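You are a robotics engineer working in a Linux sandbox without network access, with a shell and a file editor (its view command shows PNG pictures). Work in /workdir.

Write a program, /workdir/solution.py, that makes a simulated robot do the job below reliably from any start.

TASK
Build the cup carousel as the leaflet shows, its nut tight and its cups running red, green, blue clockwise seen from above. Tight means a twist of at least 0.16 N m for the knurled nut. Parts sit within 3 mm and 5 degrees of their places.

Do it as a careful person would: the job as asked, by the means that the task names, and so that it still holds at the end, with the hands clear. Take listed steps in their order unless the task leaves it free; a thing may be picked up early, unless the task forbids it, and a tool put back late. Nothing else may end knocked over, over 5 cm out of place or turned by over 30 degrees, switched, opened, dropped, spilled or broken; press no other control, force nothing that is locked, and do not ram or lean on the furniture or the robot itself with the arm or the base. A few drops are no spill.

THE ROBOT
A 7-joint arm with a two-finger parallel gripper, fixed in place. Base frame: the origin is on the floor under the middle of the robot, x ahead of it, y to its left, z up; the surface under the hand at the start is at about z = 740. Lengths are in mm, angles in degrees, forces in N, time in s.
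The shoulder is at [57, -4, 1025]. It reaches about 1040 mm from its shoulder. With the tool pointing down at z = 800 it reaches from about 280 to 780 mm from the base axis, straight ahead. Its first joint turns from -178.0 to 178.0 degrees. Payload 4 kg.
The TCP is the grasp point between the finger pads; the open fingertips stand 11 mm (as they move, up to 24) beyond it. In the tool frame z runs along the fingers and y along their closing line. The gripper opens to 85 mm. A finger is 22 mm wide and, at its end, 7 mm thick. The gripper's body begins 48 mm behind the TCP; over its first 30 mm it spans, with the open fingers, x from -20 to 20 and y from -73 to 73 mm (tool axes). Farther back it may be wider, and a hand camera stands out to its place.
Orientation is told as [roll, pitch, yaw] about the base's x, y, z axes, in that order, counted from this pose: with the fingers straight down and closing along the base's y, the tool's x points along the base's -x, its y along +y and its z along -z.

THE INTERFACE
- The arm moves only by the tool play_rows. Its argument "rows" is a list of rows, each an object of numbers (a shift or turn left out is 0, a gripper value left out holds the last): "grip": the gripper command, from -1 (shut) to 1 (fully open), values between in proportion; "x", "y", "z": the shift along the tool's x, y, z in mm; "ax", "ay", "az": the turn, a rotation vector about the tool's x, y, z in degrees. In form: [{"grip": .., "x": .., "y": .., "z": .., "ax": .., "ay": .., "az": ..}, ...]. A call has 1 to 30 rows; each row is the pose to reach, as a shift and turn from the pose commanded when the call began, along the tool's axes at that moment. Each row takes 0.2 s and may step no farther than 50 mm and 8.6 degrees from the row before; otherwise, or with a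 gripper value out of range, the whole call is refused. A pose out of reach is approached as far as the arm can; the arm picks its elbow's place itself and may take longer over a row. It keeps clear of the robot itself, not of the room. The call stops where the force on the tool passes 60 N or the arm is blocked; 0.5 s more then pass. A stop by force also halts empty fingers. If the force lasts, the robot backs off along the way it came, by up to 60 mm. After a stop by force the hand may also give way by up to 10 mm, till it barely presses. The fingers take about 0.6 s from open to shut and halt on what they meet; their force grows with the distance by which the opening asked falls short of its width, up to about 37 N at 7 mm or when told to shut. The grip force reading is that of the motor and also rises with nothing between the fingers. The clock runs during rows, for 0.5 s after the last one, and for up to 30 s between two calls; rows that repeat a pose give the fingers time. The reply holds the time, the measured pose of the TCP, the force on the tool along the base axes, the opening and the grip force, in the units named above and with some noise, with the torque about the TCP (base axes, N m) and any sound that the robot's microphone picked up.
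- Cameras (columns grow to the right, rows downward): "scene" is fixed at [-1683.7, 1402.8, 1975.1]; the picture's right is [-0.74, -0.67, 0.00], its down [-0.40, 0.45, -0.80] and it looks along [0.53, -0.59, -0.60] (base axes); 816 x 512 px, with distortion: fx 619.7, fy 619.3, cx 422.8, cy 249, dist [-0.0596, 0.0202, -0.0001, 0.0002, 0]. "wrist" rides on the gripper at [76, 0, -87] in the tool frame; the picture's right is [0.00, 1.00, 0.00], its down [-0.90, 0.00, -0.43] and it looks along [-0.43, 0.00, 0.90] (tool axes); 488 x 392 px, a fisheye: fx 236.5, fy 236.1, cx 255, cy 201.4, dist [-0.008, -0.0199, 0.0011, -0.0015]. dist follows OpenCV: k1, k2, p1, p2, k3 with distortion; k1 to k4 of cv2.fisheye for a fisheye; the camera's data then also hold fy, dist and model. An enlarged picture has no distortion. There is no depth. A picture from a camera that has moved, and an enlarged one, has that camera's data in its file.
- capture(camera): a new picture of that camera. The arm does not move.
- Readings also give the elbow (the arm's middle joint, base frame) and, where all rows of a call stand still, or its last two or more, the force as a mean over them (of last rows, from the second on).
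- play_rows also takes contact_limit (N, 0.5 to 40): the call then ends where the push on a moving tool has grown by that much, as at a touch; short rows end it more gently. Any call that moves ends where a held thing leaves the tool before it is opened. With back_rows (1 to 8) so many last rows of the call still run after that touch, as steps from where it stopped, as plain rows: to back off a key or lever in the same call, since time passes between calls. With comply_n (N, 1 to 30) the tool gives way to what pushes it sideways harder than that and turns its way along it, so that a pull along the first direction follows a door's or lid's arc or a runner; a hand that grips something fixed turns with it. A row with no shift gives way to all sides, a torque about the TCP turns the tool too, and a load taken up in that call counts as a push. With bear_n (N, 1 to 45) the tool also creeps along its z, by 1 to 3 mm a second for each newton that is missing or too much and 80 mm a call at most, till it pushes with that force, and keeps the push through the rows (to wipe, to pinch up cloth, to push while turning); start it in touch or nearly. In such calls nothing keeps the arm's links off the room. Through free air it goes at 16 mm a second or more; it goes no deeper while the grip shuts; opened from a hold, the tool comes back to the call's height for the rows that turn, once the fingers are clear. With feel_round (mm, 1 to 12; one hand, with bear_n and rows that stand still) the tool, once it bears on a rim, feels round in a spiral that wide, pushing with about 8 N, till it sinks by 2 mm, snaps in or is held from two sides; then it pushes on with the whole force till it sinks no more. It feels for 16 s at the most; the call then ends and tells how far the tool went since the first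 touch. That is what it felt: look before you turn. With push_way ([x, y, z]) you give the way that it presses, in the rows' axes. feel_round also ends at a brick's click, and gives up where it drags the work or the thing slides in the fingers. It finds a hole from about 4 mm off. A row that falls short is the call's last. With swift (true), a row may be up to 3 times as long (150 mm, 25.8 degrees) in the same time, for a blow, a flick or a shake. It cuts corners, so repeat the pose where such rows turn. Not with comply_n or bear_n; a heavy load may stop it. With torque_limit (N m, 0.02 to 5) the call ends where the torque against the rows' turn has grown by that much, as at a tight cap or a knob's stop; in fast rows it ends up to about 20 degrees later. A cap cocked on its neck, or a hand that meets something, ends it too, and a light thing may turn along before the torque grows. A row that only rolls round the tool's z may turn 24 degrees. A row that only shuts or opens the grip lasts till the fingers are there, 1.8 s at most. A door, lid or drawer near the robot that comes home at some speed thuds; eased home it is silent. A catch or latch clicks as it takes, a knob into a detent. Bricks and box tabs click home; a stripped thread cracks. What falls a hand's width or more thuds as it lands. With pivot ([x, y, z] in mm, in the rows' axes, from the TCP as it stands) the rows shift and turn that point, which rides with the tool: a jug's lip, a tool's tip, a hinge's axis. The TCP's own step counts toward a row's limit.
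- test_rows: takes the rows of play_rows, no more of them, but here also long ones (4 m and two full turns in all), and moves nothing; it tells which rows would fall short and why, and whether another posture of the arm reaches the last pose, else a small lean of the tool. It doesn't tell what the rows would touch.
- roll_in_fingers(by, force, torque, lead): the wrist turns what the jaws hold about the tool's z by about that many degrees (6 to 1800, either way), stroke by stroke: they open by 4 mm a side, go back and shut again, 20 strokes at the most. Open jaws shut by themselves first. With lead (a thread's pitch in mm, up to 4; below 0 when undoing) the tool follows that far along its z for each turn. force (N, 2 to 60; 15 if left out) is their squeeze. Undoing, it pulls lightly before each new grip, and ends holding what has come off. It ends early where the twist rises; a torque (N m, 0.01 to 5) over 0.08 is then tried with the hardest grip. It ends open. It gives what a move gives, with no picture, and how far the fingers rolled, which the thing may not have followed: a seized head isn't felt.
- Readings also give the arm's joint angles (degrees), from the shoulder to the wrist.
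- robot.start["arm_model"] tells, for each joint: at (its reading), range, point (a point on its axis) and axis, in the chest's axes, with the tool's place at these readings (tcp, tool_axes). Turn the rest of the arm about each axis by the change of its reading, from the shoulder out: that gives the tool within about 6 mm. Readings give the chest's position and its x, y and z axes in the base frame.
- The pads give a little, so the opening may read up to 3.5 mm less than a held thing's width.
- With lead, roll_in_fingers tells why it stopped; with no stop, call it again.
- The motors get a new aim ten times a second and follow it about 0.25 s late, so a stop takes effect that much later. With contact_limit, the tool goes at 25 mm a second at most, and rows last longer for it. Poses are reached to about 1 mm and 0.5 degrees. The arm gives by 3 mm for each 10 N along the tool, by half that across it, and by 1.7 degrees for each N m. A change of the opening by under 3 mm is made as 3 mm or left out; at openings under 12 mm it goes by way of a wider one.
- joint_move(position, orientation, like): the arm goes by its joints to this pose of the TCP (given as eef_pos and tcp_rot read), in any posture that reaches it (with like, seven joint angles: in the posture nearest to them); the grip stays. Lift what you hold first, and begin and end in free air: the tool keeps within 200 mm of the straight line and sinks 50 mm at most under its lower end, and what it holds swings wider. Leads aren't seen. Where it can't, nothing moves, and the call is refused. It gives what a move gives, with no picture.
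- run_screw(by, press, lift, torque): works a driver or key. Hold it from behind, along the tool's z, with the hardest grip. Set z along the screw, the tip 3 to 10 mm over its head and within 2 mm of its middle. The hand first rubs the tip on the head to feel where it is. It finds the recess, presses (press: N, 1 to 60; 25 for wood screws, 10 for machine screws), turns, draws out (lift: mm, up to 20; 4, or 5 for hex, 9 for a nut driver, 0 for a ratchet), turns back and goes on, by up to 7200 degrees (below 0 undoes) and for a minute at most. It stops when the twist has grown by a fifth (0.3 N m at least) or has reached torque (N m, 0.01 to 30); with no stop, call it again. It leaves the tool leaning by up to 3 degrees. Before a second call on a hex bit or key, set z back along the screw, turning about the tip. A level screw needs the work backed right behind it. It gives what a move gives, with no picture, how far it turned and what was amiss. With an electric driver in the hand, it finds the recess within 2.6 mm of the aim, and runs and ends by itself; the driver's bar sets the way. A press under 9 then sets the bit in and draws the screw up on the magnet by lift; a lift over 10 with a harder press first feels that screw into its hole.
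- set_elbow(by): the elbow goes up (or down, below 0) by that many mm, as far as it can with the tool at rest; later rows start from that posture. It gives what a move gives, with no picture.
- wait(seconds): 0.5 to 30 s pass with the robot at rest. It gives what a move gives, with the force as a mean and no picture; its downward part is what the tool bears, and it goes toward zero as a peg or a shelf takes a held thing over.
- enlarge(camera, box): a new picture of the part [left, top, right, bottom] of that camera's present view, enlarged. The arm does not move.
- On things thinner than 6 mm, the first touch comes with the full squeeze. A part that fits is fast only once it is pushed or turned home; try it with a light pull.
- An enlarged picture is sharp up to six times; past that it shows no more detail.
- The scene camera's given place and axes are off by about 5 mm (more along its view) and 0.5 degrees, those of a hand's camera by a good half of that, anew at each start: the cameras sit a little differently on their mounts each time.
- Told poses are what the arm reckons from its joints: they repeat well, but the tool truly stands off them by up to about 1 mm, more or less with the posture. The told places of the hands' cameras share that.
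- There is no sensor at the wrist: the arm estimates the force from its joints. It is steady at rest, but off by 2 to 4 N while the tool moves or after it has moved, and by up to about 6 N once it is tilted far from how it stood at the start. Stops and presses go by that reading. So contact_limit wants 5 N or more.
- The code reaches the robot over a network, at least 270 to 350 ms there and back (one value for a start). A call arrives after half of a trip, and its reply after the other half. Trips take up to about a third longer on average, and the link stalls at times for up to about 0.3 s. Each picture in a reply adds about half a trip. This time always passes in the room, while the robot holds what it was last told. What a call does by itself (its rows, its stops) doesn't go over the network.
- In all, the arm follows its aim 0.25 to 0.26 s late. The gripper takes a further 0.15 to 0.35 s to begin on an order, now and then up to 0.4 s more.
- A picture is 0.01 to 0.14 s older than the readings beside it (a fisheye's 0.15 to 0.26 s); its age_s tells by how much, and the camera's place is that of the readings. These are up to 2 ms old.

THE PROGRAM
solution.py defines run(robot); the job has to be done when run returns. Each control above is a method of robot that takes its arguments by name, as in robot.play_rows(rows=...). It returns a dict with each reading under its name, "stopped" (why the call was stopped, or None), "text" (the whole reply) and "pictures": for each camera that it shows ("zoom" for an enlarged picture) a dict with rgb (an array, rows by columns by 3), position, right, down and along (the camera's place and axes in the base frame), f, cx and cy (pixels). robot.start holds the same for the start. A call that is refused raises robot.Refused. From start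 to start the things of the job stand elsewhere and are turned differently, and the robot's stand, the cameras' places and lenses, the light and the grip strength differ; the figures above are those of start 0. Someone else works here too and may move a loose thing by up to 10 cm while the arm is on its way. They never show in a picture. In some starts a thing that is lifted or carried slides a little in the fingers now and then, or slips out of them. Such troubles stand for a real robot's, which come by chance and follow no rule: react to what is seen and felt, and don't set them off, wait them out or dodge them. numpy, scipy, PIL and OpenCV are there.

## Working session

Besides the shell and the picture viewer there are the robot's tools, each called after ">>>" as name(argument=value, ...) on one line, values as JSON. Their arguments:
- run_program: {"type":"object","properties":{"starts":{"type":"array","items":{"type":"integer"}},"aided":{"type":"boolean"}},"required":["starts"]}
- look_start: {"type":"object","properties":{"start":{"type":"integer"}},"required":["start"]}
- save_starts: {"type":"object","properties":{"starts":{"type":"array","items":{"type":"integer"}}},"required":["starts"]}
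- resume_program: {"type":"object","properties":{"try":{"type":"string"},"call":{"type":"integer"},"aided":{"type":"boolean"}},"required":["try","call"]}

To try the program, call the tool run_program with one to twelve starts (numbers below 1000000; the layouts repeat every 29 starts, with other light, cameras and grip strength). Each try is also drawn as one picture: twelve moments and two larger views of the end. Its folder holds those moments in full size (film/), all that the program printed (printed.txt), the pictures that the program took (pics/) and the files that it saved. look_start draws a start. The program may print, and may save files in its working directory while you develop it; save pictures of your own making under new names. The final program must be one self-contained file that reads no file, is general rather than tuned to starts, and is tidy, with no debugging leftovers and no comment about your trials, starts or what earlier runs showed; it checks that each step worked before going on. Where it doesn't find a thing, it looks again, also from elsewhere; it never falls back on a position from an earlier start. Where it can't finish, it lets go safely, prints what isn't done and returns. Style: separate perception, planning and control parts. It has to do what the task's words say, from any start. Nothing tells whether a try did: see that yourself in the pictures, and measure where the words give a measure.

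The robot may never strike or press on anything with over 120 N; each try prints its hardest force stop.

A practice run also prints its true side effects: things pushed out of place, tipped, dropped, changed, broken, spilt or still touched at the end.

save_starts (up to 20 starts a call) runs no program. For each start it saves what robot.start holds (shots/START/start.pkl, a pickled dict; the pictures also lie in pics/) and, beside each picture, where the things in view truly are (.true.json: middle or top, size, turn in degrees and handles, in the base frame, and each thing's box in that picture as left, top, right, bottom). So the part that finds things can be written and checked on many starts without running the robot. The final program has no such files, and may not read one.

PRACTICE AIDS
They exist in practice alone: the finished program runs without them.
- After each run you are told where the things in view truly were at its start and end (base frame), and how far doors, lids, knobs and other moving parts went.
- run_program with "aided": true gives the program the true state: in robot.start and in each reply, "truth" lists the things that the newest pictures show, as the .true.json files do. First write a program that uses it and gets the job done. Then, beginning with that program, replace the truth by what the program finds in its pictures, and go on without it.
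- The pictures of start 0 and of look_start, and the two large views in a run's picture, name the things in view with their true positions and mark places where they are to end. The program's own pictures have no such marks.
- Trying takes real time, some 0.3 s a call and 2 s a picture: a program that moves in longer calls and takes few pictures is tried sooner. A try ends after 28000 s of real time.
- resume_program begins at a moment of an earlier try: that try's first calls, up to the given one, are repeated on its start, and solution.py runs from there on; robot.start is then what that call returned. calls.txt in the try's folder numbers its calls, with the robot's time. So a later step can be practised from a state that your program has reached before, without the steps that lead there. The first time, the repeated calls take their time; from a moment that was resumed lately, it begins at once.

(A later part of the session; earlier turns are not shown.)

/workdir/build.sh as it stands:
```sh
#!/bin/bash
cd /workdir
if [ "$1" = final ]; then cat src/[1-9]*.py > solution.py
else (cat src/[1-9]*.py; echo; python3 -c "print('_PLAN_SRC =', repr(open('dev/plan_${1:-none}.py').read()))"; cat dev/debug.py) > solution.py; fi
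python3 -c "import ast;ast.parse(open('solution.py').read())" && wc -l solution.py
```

```bash
cd /workdir && grep -v " fit \|best_place" runs/025_start1033/log.txt | sed -n '/^#201/,/^#224/p' | cut -c1-230; grep -c "" /dev/null; grep -h "left the tool" runs/019*/log.txt runs/020*/log.txt runs/024*/log.txt runs/025*/log.txt| sed 's/.*commanded pose is//' | sort | uniq -c
```

```text
#201 419.6 play {'rows': 6} [443.0, 432.3, 946.3] F [0.9, 0.1, -1.0] g 46.2 0.1 j [48, 31, 1, 86, -2, 49, 2]  rise<untangle<recover
#202 422.9 play {'rows': 12} [442.7, 432.2, 1098.9] F [-0.2, -1.3, -2.5] g 46.2 0.2 j [49, 39, 1, 40, -1, 100, 0]  untangle<recover
#203 427.2 join {} [318.9, 291.8, 1100.2] F [-0.9, -0.4, 0.5] g 46.2 0.0 j [47, -10, -1, 113, -1, 47, 1]  untangle<recover<_run_code
#204 430.8 play {'rows': 14} [585.6, 308.8, 909.6] F [-1.7, -0.6, 0.1] g 46.2 0.1 j [34, 47, 10, 60, -7, 73, 4]  move<travel<hover<inspect
#205 432.6 play {'rows': {'grip': 1.0}} [585.5, 308.8, 909.5] F [-1.6, -0.5, 0.2] g 85.1 0.0 j [34, 47, 10, 60, -7, 73, 4]  set_gap<hover<inspect
#206 PIC [149, 66, 360, 265] look<inspect
===== ball cage lost None ['ball', 'ball', 'ball', 'ball', 'ball', 'ball'] [585.55, 308.64, 740.0]
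    plan_grip ('turntable', [1.6, 48.6, 15.0])
#207 436.0 play {'rows': 9} [429.2, 419.1, 873.8] F [-1.5, -0.4, -1.2] g 85.1 0.0 j [52, 34, 5, 96, -5, 36, 4]  move<travel<pick<mount_disc
#208 PIC [118, 41, 390, 313] look<pick<mount_disc
#209 PIC [144, 74, 365, 291] look<pick<mount_disc
#210 438.7 play {'rows': 4} [440.1, 432.1, 827.6] F [-1.2, -1.1, -1.9] g 85.1 0.1 j [51, 40, 4, 94, -5, 31, 4]  move<travel<take<pick<mount_disc
#211 440.2 play {'rows': {'grip': 0.12941176470588234}} [440.1, 431.9, 827.6] F [-1.3, -1.2, -1.8] g 48.5 0.0 j [51, 40, 4, 94, -5, 31, 4]  set_gap<take<pick<mount_disc
#212 441.8 play {'rows': 4} [440.7, 431.9, 802.1] F [-0.6, 1.3, -0.7] g 48.5 0.0 j [51, 43, 4, 95, -5, 27, 5]  move<take<pick<mount_disc
#213 PIC [119, 73, 391, 345] look<look_again<take<pick<mount_disc
#214 443.9 play {'rows': 3} [440.7, 431.9, 802.3] F [-0.5, 1.3, -0.7] g 48.5 0.1 j [51, 43, 4, 95, -5, 27, 5]  move<take<pick<mount_disc
#215 446.4 play {'rows': 8, 'contact_limit': 7} [444.9, 436.5, 776.0] F [-0.7, -0.9, -1.7] g 48.5 0.2 j [51, 46, 3, 95, -6, 25, 5]  lower<take<pick<mount_disc
#216 448.5 play {'rows': {'grip': -1.0}} [445.7, 436.1, 776.5] F [-0.9, -0.2, -2.2] g 34.0 30.1 j [50, 46, 3, 95, -6, 25, 5]  set_gap<grasp<take<pick<mount_disc
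    plan_carry [[446, 437, 14], [469, 416, 30], [492, 394, 50], [516, 373, 83], [539, 351, 83], [562, 330, 83], [586, 309, 86]]
#217 450.2 play {'rows': 3} [445.2, 436.1, 791.0] F [-1.8, -0.1, -1.6] g 0.0 25.0 j [50, 44, 3, 94, -6, 27, 5] stopped in row 3: the held thing left the tool; the commanded pose is  move<carry<carry<mount_disc
!!!!! a part slipped out of the fingers.
#218 451.8 play {'rows': 4} [445.4, 436.7, 805.5] F [0.5, -1.5, -2.2] g 0.0 24.1 j [50, 43, 3, 94, -5, 29, 5]  after_slip<recover
#219 453.3 play {'rows': {'grip': -0.19999999999999996}} [445.6, 436.6, 806.6] F [-0.3, -0.9, -2.2] g 34.0 0.0 j [50, 43, 3, 94, -5, 29, 5]  set_gap<release<after_slip<recover
#220 455.3 play {'rows': 6} [442.0, 432.6, 850.7] F [0.1, -0.5, -3.8] g 34.0 0.2 j [51, 38, 4, 93, -5, 34, 4]  move<release<after_slip<recover
#221 457.0 play {'rows': 4} [441.7, 432.1, 880.7] F [0.2, -1.2, -2.0] g 34.0 0.0 j [51, 35, 4, 91, -4, 39, 4]  rise<recover
===== ball cage lost turntable ['ball', 'ball', 'ball', 'ball', 'ball', 'ball'] [585.55, 308.64, 740.0]
#222 461.3 play {'rows': 17} [445.9, 437.7, 940.3] F [-0.6, -2.6, -2.6] g 34.0 0.1 j [60, 43, 25, 65, -18, 76, -68]  move<travel<hover<circle<find
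#223 463.1 play {'rows': {'grip': 1.0}} [445.9, 437.7, 940.5] F [-0.5, -2.6, -2.6] g 85.1 0.0 j [60, 43, 25, 65, -18, 76, -68]  set_gap<hover<circle<find<retrieve
#224 PIC [130, 22, 381, 264] look<circle<find<retrieve
0
      1   after_slip<recover
      1   lower<park<retrieve
      4   move<carry<carry<mount_disc
      1   move<park<retrieve
      1   turn_pressing<mount_nut
      1  move<carry<carry<mount_cup
      1  move<carry<carry<mount_disc
```

View /workdir/runs/027_start1059/film.png

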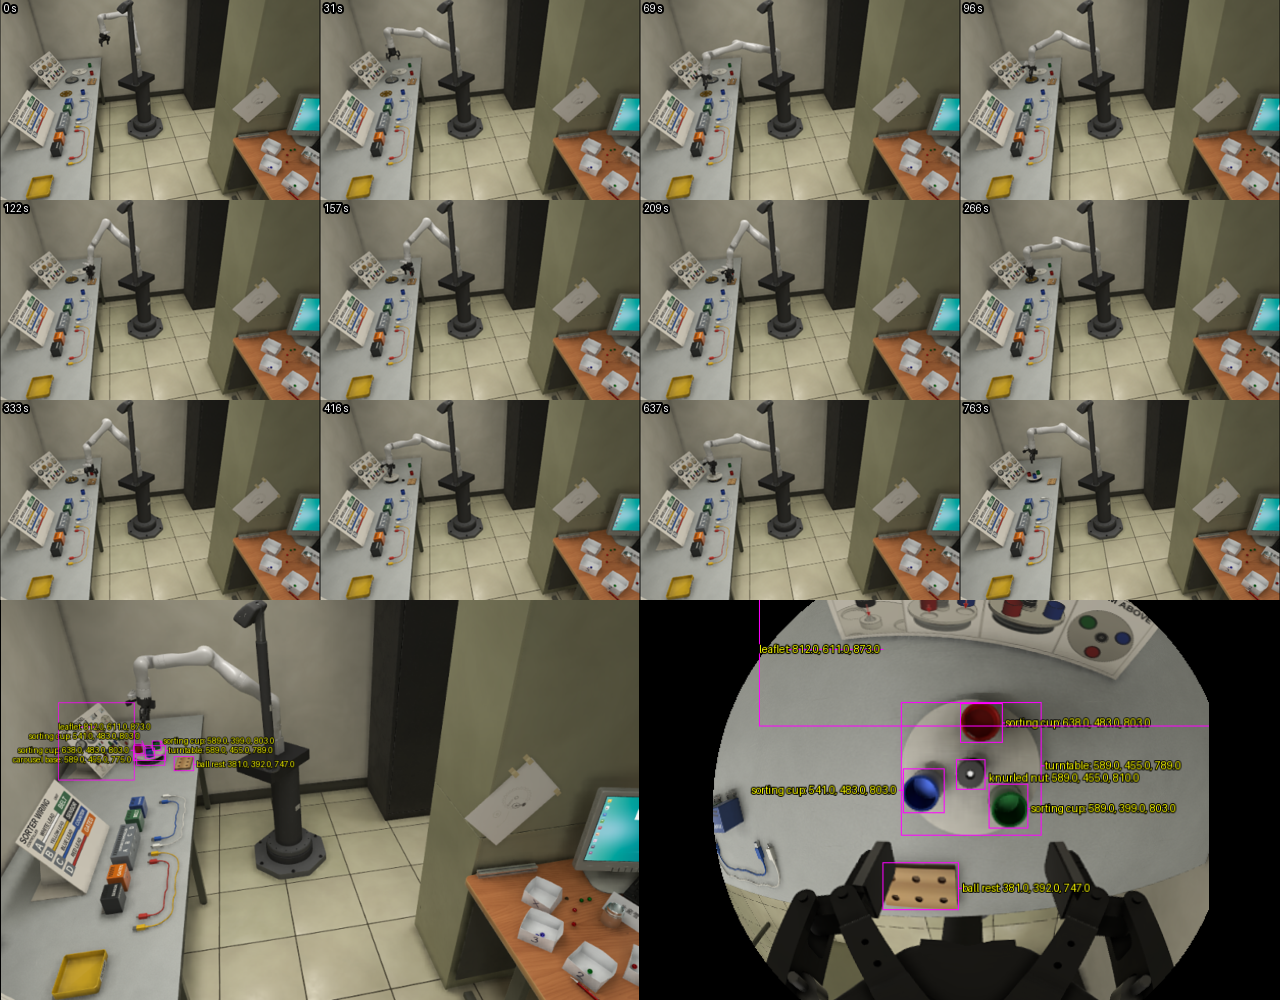

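```bash
cd /workdir && ls runs/027_start1059 runs/027_start1059/film | grep -v "^v[0-9]" | head -40
```

```text
runs/027_start1059:
calls.txt
film
film.png
log.txt
meta.pkl
pics
printed.txt
solution.py

runs/027_start1059/film:
00_0s.png
01_31s.png
02_69s.png
03_96s.png
04_122s.png
05_157s.png
06_209s.png
07_266s.png
08_333s.png
09_416s.png
10_637s.png
11_763s.png
```

```bash
cd /workdir && ./build.sh none
```

```text
1925 solution.py
```

>>> run_program(starts=[1036,1037,1038,1039,1040,1041,1042,1043,1044,1045,1046,1047], aided=true)

```text
start 1036: the program ran to its end; ended at 741 s after 294 calls; force stops 0; side effects: none; picture: runs/028_start1036/film.png
truly, at the start (base frame, mm): carousel base middle [504.0, 332.0, 775.0], turned -145.0 degrees; ball cage middle [412.0, 550.0, 748.0], turned 28.0 degrees; bearing ball middle [273.0, 400.0, 761.0], turned -36.0 degrees; bearing ball middle [307.0, 376.0, 761.0], turned -36.0 degrees; bearing ball middle [341.0, 351.0, 761.0], turned -36.0 degrees; bearing ball middle [297.0, 435.0, 761.0], turned -36.0 degrees; bearing ball middle [331.0, 410.0, 761.0], turned -36.0 degrees; bearing ball middle [366.0, 386.0, 761.0], turned -36.0 degrees; turntable middle [685.0, 165.0, 752.0], turned 81.0 degrees; sorting cup middle [432.0, 181.0, 762.0], turned 53.0 degrees; sorting cup middle [525.0, 72.0, 762.0], turned 153.0 degrees; sorting cup middle [279.0, 288.0, 762.0], turned 129.0 degrees; knurled nut middle [609.0, -2.0, 748.0], turned -11.0 degrees; ball rest middle [319.0, 393.0, 747.0], turned -36.0 degrees; white plug middle [158.0, 568.0, 747.0], turned -45.0 degrees; blue plug middle [124.0, 605.0, 747.0], turned -45.0 degrees
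truly, at the end (base frame, mm): carousel base middle [504.0, 332.0, 775.0], turned -145.0 degrees; turntable middle [504.0, 333.0, 789.0], turned 101.0 degrees; sorting cup middle [559.0, 344.0, 803.0], turned 16.0 degrees; sorting cup middle [486.0, 280.0, 803.0], turned -123.0 degrees; sorting cup middle [468.0, 375.0, 803.0], turned -166.0 degrees; knurled nut middle [504.0, 333.0, 810.0], turned -153.0 degrees; ball rest middle [319.0, 393.0, 747.0], turned -35.0 degrees; leaflet middle [770.0, 522.0, 873.0], turned -33.0 degrees
The carousel is built.
{} calls 294 pics 77 clock 740.4 cpu 35

start 1037: the program ran to its end; ended at 774 s after 298 calls; force stops 0; side effects: none; picture: runs/028_start1037/film.png
truly, at the start (base frame, mm): carousel base middle [502.0, 455.0, 775.0], turned -133.0 degrees; ball cage middle [326.0, 584.0, 748.0], turned -142.0 degrees; bearing ball middle [308.0, 401.0, 761.0], turned -42.0 degrees; bearing ball middle [339.0, 372.0, 761.0], turned -42.0 degrees; bearing ball middle [370.0, 344.0, 761.0], turned -42.0 degrees; bearing ball middle [336.0, 432.0, 761.0], turned -42.0 degrees; bearing ball middle [367.0, 403.0, 761.0], turned -42.0 degrees; bearing ball middle [398.0, 375.0, 761.0], turned -42.0 degrees; turntable middle [693.0, 177.0, 752.0], turned -46.0 degrees; sorting cup middle [738.0, 11.0, 762.0], turned -136.0 degrees; sorting cup middle [580.0, 275.0, 762.0], turned 70.0 degrees; sorting cup middle [247.0, 462.0, 762.0], turned -53.0 degrees; knurled nut middle [430.0, 283.0, 748.0], turned 98.0 degrees; ball rest middle [353.0, 388.0, 747.0], turned -42.0 degrees; white plug middle [123.0, 604.0, 747.0], turned -45.0 degrees; blue plug middle [89.0, 640.0, 747.0], turned -45.0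 degrees
truly, at the end (base frame, mm): carousel base middle [502.0, 455.0, 775.0], turned -133.0 degrees; ball cage middle [502.0, 455.0, 768.0], turned -161.0 degrees; turntable middle [503.0, 455.0, 789.0], turned -16.0 degrees; sorting cup middle [557.0, 468.0, 803.0], turned -94.0 degrees; sorting cup middle [487.0, 401.0, 803.0], turned 85.0 degrees; sorting cup middle [464.0, 495.0, 803.0], turned 20.0 degrees; knurled nut middle [503.0, 455.0, 810.0], turned -73.0 degrees; ball rest middle [353.0, 388.0, 747.0], turned -42.0 degrees; leaflet middle [716.0, 599.0, 873.0], turned -50.0 degrees
The carousel is built.
{'the arm did not get to its place': 1} calls 298 pics 78 clock 774.0 cpu 35

start 1038: the program ran to its end; ended at 1205 s after 470 calls; force stops 0; side effects: carousel cup blue on the floor; picture: runs/028_start1038/film.png
truly, at the start (base frame, mm): carousel base middle [532.0, 454.0, 775.0], turned -56.0 degrees; ball cage middle [374.0, 636.0, 748.0], turned -63.0 degrees; bearing ball middle [211.0, 476.0, 761.0], turned -48.0 degrees; bearing ball middle [239.0, 445.0, 761.0], turned -48.0 degrees; bearing ball middle [267.0, 414.0, 761.0], turned -48.0 degrees; bearing ball middle [242.0, 504.0, 761.0], turned -48.0 degrees; bearing ball middle [270.0, 473.0, 761.0], turned -48.0 degrees; bearing ball middle [298.0, 442.0, 761.0], turned -48.0 degrees; turntable middle [676.0, 275.0, 752.0], turned 27.0 degrees; sorting cup middle [614.0, 57.0, 762.0], turned 108.0 degrees; sorting cup middle [423.0, 237.0, 762.0], turned -134.0 degrees; sorting cup middle [247.0, 785.0, 762.0], turned -37.0 degrees; knurled nut middle [409.0, 303.0, 748.0], turned 122.0 degrees; ball rest middle [255.0, 459.0, 747.0], turned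 -48.0 degrees; white plug middle [123.0, 674.0, 747.0], turned -45.0 degrees
truly, at the end (base frame, mm): carousel base middle [532.0, 454.0, 775.0], turned -56.0 degrees; ball cage middle [532.0, 454.0, 768.0], turned -77.0 degrees; turntable middle [532.0, 454.0, 789.0], turned 60.0 degrees; sorting cup middle [531.0, 511.0, 803.0], turned -152.0 degrees; sorting cup middle [581.0, 427.0, 803.0], turned -115.0 degrees; sorting cup middle [258.0, 59.0, 22.0], turned -129.0 degrees; knurled nut middle [532.0, 454.0, 810.0], turned -172.0 degrees; ball rest middle [255.0, 460.0, 747.0], turned -48.0 degrees; white plug middle [123.0, 674.0, 747.0], turned -45.0 degrees
Stopped: the blue cup cannot be found. Not done: blue cup.
{'a part slipped out of the fingers': 1, 'the fingers did not close on the part': 1} calls 470 pics 154 clock 1205.2 cpu 62

start 1039: the program ran to its end; ended at 765 s after 304 calls; force stops 0; side effects: none; picture: runs/028_start1039/film.png
truly, at the start (base frame, mm): carousel base middle [495.0, 395.0, 775.0], turned 157.0 degrees; ball cage middle [424.0, 591.0, 748.0], turned -114.0 degrees; bearing ball middle [248.0, 537.0, 761.0], turned -52.0 degrees; bearing ball middle [274.0, 504.0, 761.0], turned -52.0 degrees; bearing ball middle [300.0, 471.0, 761.0], turned -52.0 degrees; bearing ball middle [281.0, 563.0, 761.0], turned -52.0 degrees; bearing ball middle [307.0, 530.0, 761.0], turned -52.0 degrees; bearing ball middle [333.0, 497.0, 761.0], turned -52.0 degrees; turntable middle [710.0, 278.0, 752.0], turned 76.0 degrees; sorting cup middle [661.0, 91.0, 762.0], turned -66.0 degrees; sorting cup middle [438.0, 254.0, 762.0], turned -159.0 degrees; sorting cup middle [376.0, 740.0, 762.0],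 turned -20.0 degrees; knurled nut middle [301.0, 322.0, 748.0], turned 172.0 degrees; ball rest middle [290.0, 517.0, 747.0], turned -52.0 degrees
truly, at the end (base frame, mm): carousel base middle [495.0, 395.0, 775.0], turned 157.0 degrees; ball cage middle [496.0, 395.0, 768.0], turned -126.0 degrees; turntable middle [496.0, 395.0, 789.0], turned 94.0 degrees; sorting cup middle [551.0, 399.0, 803.0], turned -36.0 degrees; sorting cup middle [472.0, 345.0, 803.0], turned -108.0 degrees; sorting cup middle [465.0, 441.0, 803.0], turned 5.0 degrees; knurled nut middle [496.0, 395.0, 810.0], turned -19.0 degrees; ball rest middle [292.0, 518.0, 747.0], turned -52.0 degrees; leaflet middle [744.0, 643.0, 873.0], turned -53.0 degrees
The carousel is built.
{} calls 304 pics 81 clock 764.6 cpu 35

start 1040: the program ran to its end; ended at 749 s after 304 calls; force stops 0; side effects: none; picture: runs/028_start1040/film.png
truly, at the start (base frame, mm): carousel base middle [575.0, 468.0, 775.0], turned 51.0 degrees; ball cage middle [475.0, 672.0, 748.0], turned -112.0 degrees; bearing ball middle [314.0, 561.0, 761.0], turned -30.0 degrees; bearing ball middle [350.0, 540.0, 761.0], turned -30.0 degrees; bearing ball middle [387.0, 519.0, 761.0], turned -30.0 degrees; bearing ball middle [371.0, 576.0, 761.0], turned -30.0 degrees; bearing ball middle [408.0, 555.0, 761.0], turned -30.0 degrees; turntable middle [738.0, 318.0, 752.0], turned 46.0 degrees; sorting cup middle [551.0, 274.0, 762.0], turned -31.0 degrees; sorting cup middle [441.0, 378.0, 762.0], turned -47.0 degrees; sorting cup middle [384.0, 786.0, 762.0], turned 97.0 degrees; knurled nut middle [384.0, 420.0, 748.0], turned 21.0 degrees; ball rest middle [361.0, 558.0, 747.0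], turned -30.0 degrees; white plug middle [193.0, 745.0, 747.0], turned -45.0 degrees; blue plug middle [159.0, 782.0, 747.0], turned -45.0 degrees
truly, at the end (base frame, mm): carousel base middle [575.0, 468.0, 775.0], turned 51.0 degrees; turntable middle [575.0, 468.0, 789.0], turned 60.0 degrees; sorting cup middle [575.0, 523.0, 803.0], turned 30.0 degrees; sorting cup middle [623.0, 440.0, 803.0], turned -39.0 degrees; sorting cup middle [526.0, 439.0, 803.0], turned 42.0 degrees; knurled nut middle [575.0, 468.0, 810.0], turned -169.0 degrees; ball rest middle [360.0, 557.0, 747.0], turned -30.0 degrees; leaflet middle [822.0, 687.0, 873.0], turned -54.0 degrees
The carousel is built.
{'the arm did not get to its place': 1} calls 304 pics 81 clock 748.4 cpu 35

start 1041: the program ran to its end; ended at 842 s after 338 calls; force stops 0; side effects: none; picture: runs/028_start1041/film.png
truly, at the start (base frame, mm): carousel base middle [527.0, 382.0, 775.0], turned 50.0 degrees; ball cage middle [421.0, 614.0, 748.0], turned 67.0 degrees; bearing ball middle [294.0, 359.0, 761.0], turned -36.0 degrees; bearing ball middle [328.0, 335.0, 761.0], turned -36.0 degrees; bearing ball middle [362.0, 310.0, 761.0], turned -36.0 degrees; bearing ball middle [319.0, 393.0, 761.0], turned -36.0 degrees; bearing ball middle [353.0, 369.0, 761.0], turned -36.0 degrees; bearing ball middle [387.0, 344.0, 761.0], turned -36.0 degrees; turntable middle [744.0, 250.0, 752.0], turned -29.0 degrees; sorting cup middle [485.0, 230.0, 762.0], turned 148.0 degrees; sorting cup middle [556.0, 123.0, 762.0], turned 8.0 degrees; sorting cup middle [288.0, 696.0, 762.0], turned 41.0 degrees; knurled nut middle [538.0, 534.0, 748.0], turned 129.0 degrees;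 ball rest middle [341.0, 352.0, 747.0], turned -36.0 degrees
truly, at the end (base frame, mm): carousel base middle [527.0, 382.0, 775.0], turned 50.0 degrees; ball cage middle [527.0, 382.0, 768.0], turned 51.0 degrees; turntable middle [527.0, 382.0, 789.0], turned -7.0 degrees; sorting cup middle [578.0, 405.0, 803.0], turned 69.0 degrees; sorting cup middle [520.0, 327.0, 803.0], turned 89.0 degrees; sorting cup middle [482.0, 416.0, 803.0], turned -46.0 degrees; knurled nut middle [527.0, 382.0, 810.0], turned -59.0 degrees; ball rest middle [342.0, 352.0, 747.0], turned -36.0 degrees; leaflet middle [736.0, 617.0, 873.0], turned -41.0 degrees
The carousel is built.
{'a part slipped out of the fingers': 1} calls 338 pics 89 clock 841.8 cpu 40

start 1042: the program ran to its end; ended at 830 s after 332 calls; force stops 0; side effects: none; picture: runs/028_start1042/film.png
truly, at the start (base frame, mm): carousel base middle [551.0, 451.0, 775.0], turned -54.0 degrees; ball cage middle [421.0, 325.0, 748.0], turned 9.0 degrees; bearing ball middle [333.0, 625.0, 761.0], turned -68.0 degrees; bearing ball middle [349.0, 586.0, 761.0], turned -68.0 degrees; bearing ball middle [365.0, 547.0, 761.0], turned -68.0 degrees; bearing ball middle [388.0, 602.0, 761.0], turned -68.0 degrees; bearing ball middle [403.0, 563.0, 761.0], turned -68.0 degrees; turntable middle [688.0, 292.0, 752.0], turned -48.0 degrees; sorting cup middle [592.0, 155.0, 762.0], turned 168.0 degrees; sorting cup middle [547.0, 232.0, 762.0], turned 66.0 degrees; sorting cup middle [252.0, 497.0, 762.0], turned 68.0 degrees; knurled nut middle [543.0, 613.0, 748.0], turned -7.0 degrees; white plug middle [193.0, 674.0, 747.0], turned -45.0 degrees; blue plug middle [159.0, 711.0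, 747.0], turned -45.0 degrees; ball rest middle [368.0, 594.0, 747.0], turned -68.0 degrees
truly, at the end (base frame, mm): carousel base middle [542.0, 507.0, 775.0], turned -57.0 degrees; ball cage middle [542.0, 507.0, 768.0], turned 56.0 degrees; turntable middle [542.0, 507.0, 789.0], turned -28.0 degrees; sorting cup middle [598.0, 510.0, 803.0], turned -119.0 degrees; sorting cup middle [516.0, 458.0, 803.0], turned 126.0 degrees; sorting cup middle [512.0, 555.0, 803.0], turned 128.0 degrees; knurled nut middle [542.0, 507.0, 810.0], turned 140.0 degrees; ball rest middle [368.0, 594.0, 747.0], turned -68.0 degrees; leaflet middle [810.0, 646.0, 873.0], turned -52.0 degrees; white plug middle [193.0, 674.0, 747.0], turned -45.0 degrees
The carousel is built.
{'the base was not where it had been seen': 1} calls 332 pics 92 clock 829.6 cpu 40

start 1043: the program ran to its end; ended at 788 s after 294 calls; force stops 0; side effects: none; picture: runs/028_start1043/film.png
truly, at the start (base frame, mm): carousel base middle [533.0, 445.0, 775.0], turned -41.0 degrees; ball cage middle [423.0, 606.0, 748.0], turned -33.0 degrees; bearing ball middle [208.0, 509.0, 761.0], turned -35.0 degrees; bearing ball middle [243.0, 485.0, 761.0], turned -35.0 degrees; bearing ball middle [277.0, 461.0, 761.0], turned -35.0 degrees; bearing ball middle [233.0, 544.0, 761.0], turned -35.0 degrees; bearing ball middle [267.0, 519.0, 761.0], turned -35.0 degrees; bearing ball middle [301.0, 495.0, 761.0], turned -35.0 degrees; turntable middle [716.0, 264.0, 752.0], turned -146.0 degrees; sorting cup middle [520.0, 285.0, 762.0], turned 15.0 degrees; sorting cup middle [417.0, 299.0, 762.0], turned 73.0 degrees; sorting cup middle [386.0, 385.0, 762.0], turned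 -132.0 degrees; knurled nut middle [304.0, 344.0, 748.0], turned -3.0 degrees; ball rest middle [255.0, 502.0, 747.0], turned -35.0 degrees
truly, at the end (base frame, mm): carousel base middle [533.0, 445.0, 775.0], turned -41.0 degrees; ball cage middle [533.0, 445.0, 768.0], turned -49.0 degrees; turntable middle [533.0, 446.0, 789.0], turned -125.0 degrees; sorting cup middle [584.0, 470.0, 803.0], turned 69.0 degrees; sorting cup middle [528.0, 390.0, 803.0], turned 132.0 degrees; sorting cup middle [487.0, 478.0, 803.0], turned -149.0 degrees; knurled nut middle [533.0, 446.0, 810.0], turned 169.0 degrees; leaflet middle [678.0, 644.0, 873.0], turned -40.0 degrees; ball rest middle [255.0, 502.0, 747.0], turned -35.0 degrees
The carousel is built.
{'the arm did not get to its place': 1} calls 294 pics 78 clock 788.1 cpu 36

start 1044: the program ran to its end; ended at 732 s after 286 calls; force stops 0; side effects: none; picture: runs/028_start1044/film.png
truly, at the start (base frame, mm): carousel base middle [577.0, 319.0, 775.0], turned -132.0 degrees; ball cage middle [453.0, 550.0, 748.0], turned -44.0 degrees; bearing ball middle [301.0, 420.0, 761.0], turned -49.0 degrees; bearing ball middle [328.0, 388.0, 761.0], turned -49.0 degrees; bearing ball middle [356.0, 357.0, 761.0], turned -49.0 degrees; bearing ball middle [332.0, 447.0, 761.0], turned -49.0 degrees; bearing ball middle [360.0, 416.0, 761.0], turned -49.0 degrees; bearing ball middle [388.0, 384.0, 761.0], turned -49.0 degrees; turntable middle [729.0, 197.0, 752.0], turned -48.0 degrees; sorting cup middle [477.0, 140.0, 762.0], turned 80.0 degrees; sorting cup middle [566.0, 88.0, 762.0], turned 165.0 degrees; sorting cup middle [430.0, 258.0, 762.0], turned -156.0 degrees; knurled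 nut middle [298.0, 316.0, 748.0], turned 38.0 degrees; white plug middle [158.0, 568.0, 747.0], turned -45.0 degrees; ball rest middle [344.0, 402.0, 747.0], turned -49.0 degrees; blue plug middle [124.0, 605.0, 747.0], turned -45.0 degrees
truly, at the end (base frame, mm): carousel base middle [577.0, 319.0, 775.0], turned -132.0 degrees; ball cage middle [577.0, 319.0, 768.0], turned -67.0 degrees; turntable middle [578.0, 319.0, 789.0], turned -34.0 degrees; sorting cup middle [633.0, 315.0, 803.0], turned 134.0 degrees; sorting cup middle [547.0, 273.0, 803.0], turned -132.0 degrees; sorting cup middle [553.0, 370.0, 803.0], turned -65.0 degrees; knurled nut middle [577.0, 319.0, 810.0], turned 139.0 degrees; leaflet middle [687.0, 586.0, 873.0], turned -47.0 degrees; ball rest middle [345.0, 402.0, 747.0], turned -48.0 degrees
The carousel is built.
{} calls 286 pics 77 clock 731.6 cpu 35

start 1045: the program ran to its end; ended at 755 s after 289 calls; force stops 0; side effects: none; picture: runs/028_start1045/film.png
truly, at the start (base frame, mm): carousel base middle [558.0, 304.0, 775.0], turned -133.0 degrees; ball cage middle [444.0, 508.0, 748.0], turned 29.0 degrees; bearing ball middle [283.0, 296.0, 761.0], turned -46.0 degrees; bearing ball middle [312.0, 265.0, 761.0], turned -46.0 degrees; bearing ball middle [342.0, 235.0, 761.0], turned -46.0 degrees; bearing ball middle [313.0, 325.0, 761.0], turned -46.0 degrees; bearing ball middle [343.0, 295.0, 761.0], turned -46.0 degrees; bearing ball middle [372.0, 264.0, 761.0], turned -46.0 degrees; turntable middle [745.0, 174.0, 752.0], turned -46.0 degrees; sorting cup middle [621.0, 13.0, 762.0], turned 175.0 degrees; sorting cup middle [433.0, 227.0, 762.0], turned 50.0 degrees; sorting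 cup middle [229.0, 425.0, 762.0], turned 83.0 degrees; knurled nut middle [487.0, 146.0, 748.0], turned -25.0 degrees; ball rest middle [328.0, 280.0, 747.0], turned -46.0 degrees; white plug middle [158.0, 568.0, 747.0], turned -45.0 degrees
truly, at the end (base frame, mm): carousel base middle [558.0, 304.0, 775.0], turned -133.0 degrees; turntable middle [558.0, 304.0, 789.0], turned -29.0 degrees; sorting cup middle [614.0, 305.0, 803.0], turned -113.0 degrees; sorting cup middle [530.0, 256.0, 803.0], turned 92.0 degrees; sorting cup middle [530.0, 353.0, 803.0], turned 141.0 degrees; knurled nut middle [558.0, 304.0, 810.0], turned 168.0 degrees; ball rest middle [328.0, 280.0, 747.0], turned -46.0 degrees; leaflet middle [694.0, 597.0, 873.0], turned -43.0 degrees
The carousel is built.
{} calls 289 pics 77 clock 754.9 cpu 34

start 1046: the program ran to its end; ended at 749 s after 291 calls; force stops 0; side effects: none; picture: runs/028_start1046/film.png
truly, at the start (base frame, mm): carousel base middle [646.0, -123.0, 775.0], turned -137.0 degrees; ball cage middle [854.0, -32.0, 748.0], turned -121.0 degrees; bearing ball middle [738.0, 99.0, 761.0], turned -121.0 degrees; bearing ball middle [717.0, 63.0, 761.0], turned -121.0 degrees; bearing ball middle [695.0, 27.0, 761.0], turned -121.0 degrees; bearing ball middle [774.0, 77.0, 761.0], turned -121.0 degrees; bearing ball middle [753.0, 41.0, 761.0], turned -121.0 degrees; bearing ball middle [731.0, 5.0, 761.0], turned -121.0 degrees; turntable middle [391.0, -337.0, 752.0], turned -28.0 degrees; sorting cup middle [471.0, -119.0, 762.0], turned -139.0 degrees; sorting cup middle [559.0, -25.0, 762.0], turned -12.0 degrees; sorting cup middle [754.0, 205.0, 762.0], turned 117.0 degrees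; knurled nut middle [678.0, -289.0, 748.0], turned 36.0 degrees; ball rest middle [735.0, 52.0, 747.0], turned -121.0 degrees
truly, at the end (base frame, mm): carousel base middle [646.0, -123.0, 775.0], turned -137.0 degrees; turntable middle [647.0, -123.0, 789.0], turned 50.0 degrees; sorting cup middle [690.0, -158.0, 803.0], turned 177.0 degrees; sorting cup middle [594.0, -142.0, 803.0], turned 20.0 degrees; sorting cup middle [656.0, -67.0, 803.0], turned 139.0 degrees; knurled nut middle [646.0, -123.0, 810.0], turned -128.0 degrees; ball rest middle [735.0, 53.0, 747.0], turned -121.0 degrees; leaflet middle [809.0, -414.0, 873.0], turned -144.0 degrees
The carousel is built.
{} calls 291 pics 77 clock 748.5 cpu 35

start 1047: the program ran to its end; ended at 754 s after 288 calls; force stops 0; side effects: none; picture: runs/028_start1047/film.png
truly, at the start (base frame, mm): carousel base middle [591.0, 357.0, 775.0], turned -140.0 degrees; ball cage middle [442.0, 624.0, 748.0], turned -36.0 degrees; bearing ball middle [304.0, 488.0, 761.0], turned -36.0 degrees; bearing ball middle [338.0, 463.0, 761.0], turned -36.0 degrees; bearing ball middle [372.0, 438.0, 761.0], turned -36.0 degrees; bearing ball middle [329.0, 522.0, 761.0], turned -36.0 degrees; bearing ball middle [363.0, 497.0, 761.0], turned -36.0 degrees; bearing ball middle [397.0, 472.0, 761.0], turned -36.0 degrees; turntable middle [885.0, 286.0, 752.0], turned 119.0 degrees; sorting cup middle [602.0, 141.0, 762.0], turned 138.0 degrees; sorting cup middle [434.0, 284.0, 762.0], turned 70.0 degrees; sorting cup middle [527.0, 480.0, 762.0], turned -107.0 degrees; knurled nut middle [573.0, 213.0, 748.0], turned 10.0 degrees; ball rest middle [350.0, 480.0, 747.0], turned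 -36.0 degrees; white plug middle [158.0, 639.0, 747.0], turned -45.0 degrees; blue plug middle [124.0, 676.0, 747.0], turned -45.0 degrees
truly, at the end (base frame, mm): carousel base middle [591.0, 357.0, 775.0], turned -140.0 degrees; ball cage middle [591.0, 357.0, 768.0], turned -62.0 degrees; turntable middle [591.0, 357.0, 789.0], turned 166.0 degrees; sorting cup middle [605.0, 412.0, 803.0], turned -154.0 degrees; sorting cup middle [631.0, 318.0, 803.0], turned 77.0 degrees; sorting cup middle [537.0, 342.0, 803.0], turned -72.0 degrees; knurled nut middle [591.0, 357.0, 810.0], turned 84.0 degrees; leaflet middle [686.0, 659.0, 873.0], turned -41.0 degrees; ball rest middle [351.0, 480.0, 747.0], turned -36.0 degrees
The carousel is built.
{} calls 288 pics 77 clock 753.8 cpu 35
```

```bash
cd /workdir && grep -v " fit \|best_place" runs/028_start1038/log.txt | grep -B9 -A42 '!!!!! a part' | grep -v "set_gap<hover" | cut -c1-210
```

```text
#276 PIC [200, 166, 309, 274] look<look_again<take<pick<mount_cup
#277 736.5 play {'rows': 3} [243.5, 769.4, 823.6] F [1.0, 2.9, 3.8] g 53.9 0.0 j [72, 64, -13, 45, 14, 50, -6]  move<take<pick<mount_cup
#278 739.6 play {'rows': 11, 'contact_limit': 7} [247.6, 783.5, 786.8] F [1.2, 0.7, 2.0] g 53.9 0.1 j [73, 70, -12, 40, 14, 49, -6]  lower<take<pick<mount_cup
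#279 741.0 play {'rows': {'grip': -0.17647058823529416}} [247.3, 783.6, 787.2] F [1.2, 0.9, 1.8] g 40.0 24.0 j [73, 70, -12, 40, 14, 49, -6]  set_gap<grasp<take<pick<mount_cup
    plan_carry [[247, 785, 20], [230, 690, 20], [229, 606, 20], [292, 564, 20], [354, 522, 20], [416, 479, 65], [479, 437, 65]]
#280 742.8 play {'rows': 4} [247.3, 783.4, 807.4] F [1.3, 2.4, 2.5] g 40.0 23.7 j [73, 68, -12, 39, 14, 51, -6]  move<carry<carry<mount_cup
#281 748.1 play {'rows': 20} [283.5, 567.5, 808.2] F [0.7, 2.0, 5.9] g 38.9 17.8 j [77, 44, 6, 94, 13, 22, -37]  move<carry<carry<mount_cup
#282 752.4 play {'rows': 20} [474.2, 438.5, 853.0] F [0.6, 0.8, 1.3] g 33.9 0.0 j [61, 40, 12, 92, 9, 31, -42] stopped in row 18: the held thing left the tool; the commanded pose is move<carry<carry<mount_cup
#283 753.5 play {'rows': {'grip': -0.17647058823529416}} [474.2, 438.5, 853.0] F [0.4, 0.9, 1.2] g 33.9 0.1 j [61, 40, 12, 92, 9, 31, -42]  move<carry<carry<mount_cup
!!!!! a part slipped out of the fingers.
#284 755.1 play {'rows': 4} [474.2, 438.3, 868.6] F [1.8, 1.4, 1.9] g 33.9 0.1 j [60, 39, 12, 91, 9, 33, -42]  after_slip<recover
#285 756.4 play {'rows': {'grip': -0.05882352941176472}} [474.2, 438.2, 868.3] F [1.7, 1.5, 1.8] g 40.0 0.2 j [60, 39, 12, 91, 9, 33, -42]  set_gap<release<after_slip<recover
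    TEXT ['heard: thud, thud'] [-0.43, 0.3, -0.17]
#286 758.4 play {'rows': 6} [466.8, 436.2, 911.8] F [1.2, 0.8, 2.2] g 40.0 0.2 j [61, 34, 12, 90, 9, 39, -41]  move<release<after_slip<recover
#287 759.9 play {'rows': 3} [466.9, 436.1, 911.7] F [1.2, 0.7, 2.2] g 40.0 0.1 j [61, 34, 12, 90, 9, 39, -41]  rise<recover
===== turntable lost blue cup ['red cup', None, 'green cup'] [531.74, 454.44, 740.0]
#288 763.2 play {'rows': 12} [476.0, 438.6, 940.1] F [-0.1, -0.1, 1.6] g 40.0 0.1 j [54, 46, 17, 58, -12, 78, -73]  move<travel<hover<circle<find
#290 PIC [128, 22, 380, 266] look<circle<find<retrieve
#291 769.7 play {'rows': 17} [475.4, 439.3, 939.8] F [1.0, 0.4, 1.5] g 84.7 0.0 j [46, 45, -2, 58, 2, 77, -1]  move<travel<hover<circle<find
#292 PIC [129, 22, 381, 266] look<circle<find<retrieve
#293 774.5 play {'rows': 17} [475.4, 439.1, 940.0] F [1.3, 0.8, 2.6] g 84.7 0.0 j [38, 47, -20, 58, 15, 78, 71]  move<travel<hover<circle<find
#294 PIC [128, 22, 380, 265] look<circle<find<retrieve
    locate_fallen ('blue cup', [475.0, 439.0, 740.0], 'None')
#295 780.8 play {'rows': 17} [475.2, 439.1, 980.2] F [0.0, 0.9, 2.4] g 84.7 0.1 j [45, 44, -3, 53, 2, 83, -1]  move<travel<hover<search_upright<find
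#296 PIC [119, 0, 391, 271] look<search_upright<find<retrieve
#297 784.9 play {'rows': 13} [224.9, 352.4, 1100.1] F [1.2, 2.3, 2.8] g 84.7 0.0 j [50, -10, -12, 112, -5, 47, 5]  move<travel<sweep<search_upright<find
#298 PIC [133, 14, 376, 256] sweep<search_upright<find<retrieve
#299 788.1 play {'rows': 9} [380.6, 222.7, 1100.1] F [0.9, 0.4, 1.7] g 84.7 0.1 j [35, -10, 1, 113, 0, 47, 1]  move<travel<sweep<search_upright<find
#300 PIC [133, 14, 376, 256] sweep<search_upright<find<retrieve
#301 791.3 play {'rows': 9} [449.2, 34.1, 1100.4] F [1.2, 1.4, 2.2] g 84.7 0.0 j [23, -11, 15, 114, 6, 47, -5]  move<travel<sweep<search_upright<find
#302 PIC [133, 14, 376, 256] sweep<search_upright<find<retrieve
#303 794.5 play {'rows': 9} [413.0, -164.7, 1099.9] F [0.9, 0.5, 2.2] g 84.7 0.0 j [8, -12, 26, 114, 11, 48, -11]  move<travel<sweep<search_upright<find
#304 PIC [133, 14, 376, 256] sweep<search_upright<find<retrieve
#305 798.1 play {'rows': 8} [336.1, -329.1, 1099.6] F [2.8, 0.9, 2.0] g 84.7 0.1 j [-9, 8, 49, 91, -8, 71, 8]  move<travel<sweep<search_upright<find
#306 PIC [133, 14, 376, 256] sweep<search_upright<find<retrieve
#307 801.5 play {'rows': 10} [464.4, -146.9, 1100.6] F [1.7, 0.6, 1.9] g 84.7 0.1 j [12, 8, 37, 91, -6, 71, 6]  move<travel<sweep<search_upright<find
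#308 PIC [133, 14, 376, 256] sweep<search_upright<find<retrieve
#309 804.9 play {'rows': 10} [483.3, 75.4, 1100.5] F [0.5, 1.6, 1.5] g 84.7 0.1 j [28, 7, 21, 90, -3, 71, 3]  move<travel<sweep<search_upright<find
#310 PIC [133, 14, 376, 256] sweep<search_upright<find<retrieve
#311 808.3 play {'rows': 10} [389.7, 276.3, 1100.0] F [1.0, 1.4, 2.7] g 84.7 0.0 j [44, 7, 5, 90, -1, 71, 1]  move<travel<sweep<search_upright<find
#312 PIC [133, 14, 376, 256] sweep<search_upright<find<retrieve
#313 811.8 play {'rows': 10} [207.3, 404.3, 1100.3] F [1.2, 0.5, 2.2] g 84.7 0.0 j [64, 8, -7, 89, 1, 71, -1]  move<travel<sweep<search_upright<find
#314 PIC [133, 14, 376, 256] sweep<search_upright<find<retrieve
#315 815.6 play {'rows': 10} [-14.9, 423.3, 1100.2] F [0.9, 1.0, 1.1] g 84.7 0.2 j [69, 10, -37, 89, 8, 71, -7]  move<travel<sweep<search_upright<find
#316 PIC [133, 14, 376, 256] sweep<search_upright<find<retrieve
#317 819.0 play {'rows': 7} [60.6, 469.4, 1100.1] F [0.9, 1.9, 0.3] g 84.7 0.1 j [57, -2, -31, 111, -4, 33, 4]  move<travel<sweep<search_upright<find
#318 PIC [133, 14, 376, 256] sweep<search_upright<find<retrieve
#319 822.6 play {'rows': 11} [295.8, 407.2, 1099.9] F [2.8, 2.3, 1.6] g 84.7 0.0 j [42, -2, -17, 111, -2, 33, 2]  move<travel<sweep<search_upright<find
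#320 PIC [133, 14, 376, 256] sweep<search_upright<find<retrieve
#321 826.2 play {'rows': 11} [467.2, 235.2, 1100.0] F [1.7, 0.6, 2.9] g 84.7 0.0 j [27, -2, -3, 111, -1, 33, 1]  move<travel<sweep<search_upright<find
#322 PIC [133, 14, 376, 256] sweep<search_upright<find<retrieve
```

```bash
cd /workdir && for s in 1037 1040 1043; do echo == $s; grep -v " fit \|best_place" runs/028_start$s/log.txt | grep -B6 '!!!!! the arm' | cut -c1-250; done
```

```text
== 1037
#45 96.0 play {'rows': 6} [503.1, 450.1, 834.6] F [-0.9, 1.8, 2.5] g 42.0 0.0 j [36, 47, -14, 78, 10, 43, -3]  move<release<mount_disc
#46 97.8 play {'rows': 4} [506.5, 453.6, 889.8] F [-1.9, 1.1, 2.0] g 42.0 0.0 j [41, 54, -9, 51, 6, 77, -1]  move<travel<hover<inspect
#47 99.5 play {'rows': {'grip': 1.0}} [506.6, 453.4, 890.0] F [-1.9, 1.0, 2.2] g 85.3 0.1 j [41, 54, -9, 51, 6, 77, -1]  set_gap<hover<inspect
#48 PIC [150, 66, 360, 265] look<inspect
===== ball cage lost None [None, None, None, None, None, None] [502.08, 455.1, 740.0]
#49 102.7 play {'rows': 8} [357.6, 385.6, 892.8] F [0.5, 0.3, 1.2] g 85.3 0.0 j [43, 34, -12, 91, 6, 56, -4]  move<travel<hover<find_spare_balls<take_ball
!!!!! the arm did not get to its place.
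== 1040
#40 79.6 play {'rows': 3} [575.4, 466.2, 846.4] F [1.8, -0.3, -3.4] g 29.7 29.7 j [41, 53, -1, 62, 0, 51, 0]  move<settle<set_onto<mount_disc
#41 81.0 play {'rows': 3} [575.4, 466.1, 846.3] F [1.7, -0.4, -3.3] g 29.7 29.9 j [41, 53, -1, 62, 0, 51, 0]  move<settle<set_onto<mount_disc
#42 82.4 play {'rows': 3} [575.1, 467.1, 846.5] F [2.0, -2.3, -3.8] g 29.7 29.5 j [42, 53, -1, 63, 1, 50, 0]  move<settle<set_onto<mount_disc
#43 87.2 play {'rows': 20, 'contact_limit': 14, 'comply_n': 2} [575.1, 469.5, 794.5] F [3.8, -3.1, -0.1] g 29.7 30.1 j [46, 59, 3, 59, 3, 52, -4]  lower<set_onto<mount_disc
#44 89.4 play {'rows': {'grip': -0.0117647058823529}} [575.1, 469.6, 794.7] F [2.4, 0.0, -0.3] g 42.3 0.0 j [46, 59, 3, 59, 3, 52, -4]  set_gap<release<mount_disc
#45 91.3 play {'rows': 6} [570.3, 471.6, 836.0] F [2.7, 0.0, 0.1] g 42.3 0.0 j [46, 56, 3, 57, 4, 57, -5]  move<release<mount_disc
!!!!! the arm did not get to its place.
== 1043
#43 95.2 play {'rows': 6} [525.3, 441.0, 835.7] F [2.1, 1.5, -2.4] g 42.5 0.0 j [32, 48, -22, 80, 29, 40, -20]  move<release<mount_disc
#44 97.0 play {'rows': 4} [528.8, 444.5, 890.7] F [0.4, 0.7, -1.5] g 42.5 0.1 j [37, 54, -18, 51, 17, 76, -8]  move<travel<hover<inspect
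#45 99.2 play {'rows': {'grip': 1.0}} [528.6, 444.7, 890.3] F [0.8, 2.5, -1.5] g 85.3 0.1 j [37, 54, -18, 51, 17, 76, -8]  set_gap<hover<inspect
#46 PIC [148, 64, 359, 266] look<inspect
===== ball cage lost None [None, None, None, None, None, None] [532.69, 445.38, 740.0]
#47 103.3 play {'rows': 12} [252.2, 500.8, 886.0] F [3.0, 0.6, -4.0] g 85.3 0.1 j [56, 41, -24, 81, 19, 61, -15]  move<travel<hover<find_spare_balls<take_ball
!!!!! the arm did not get to its place.
```

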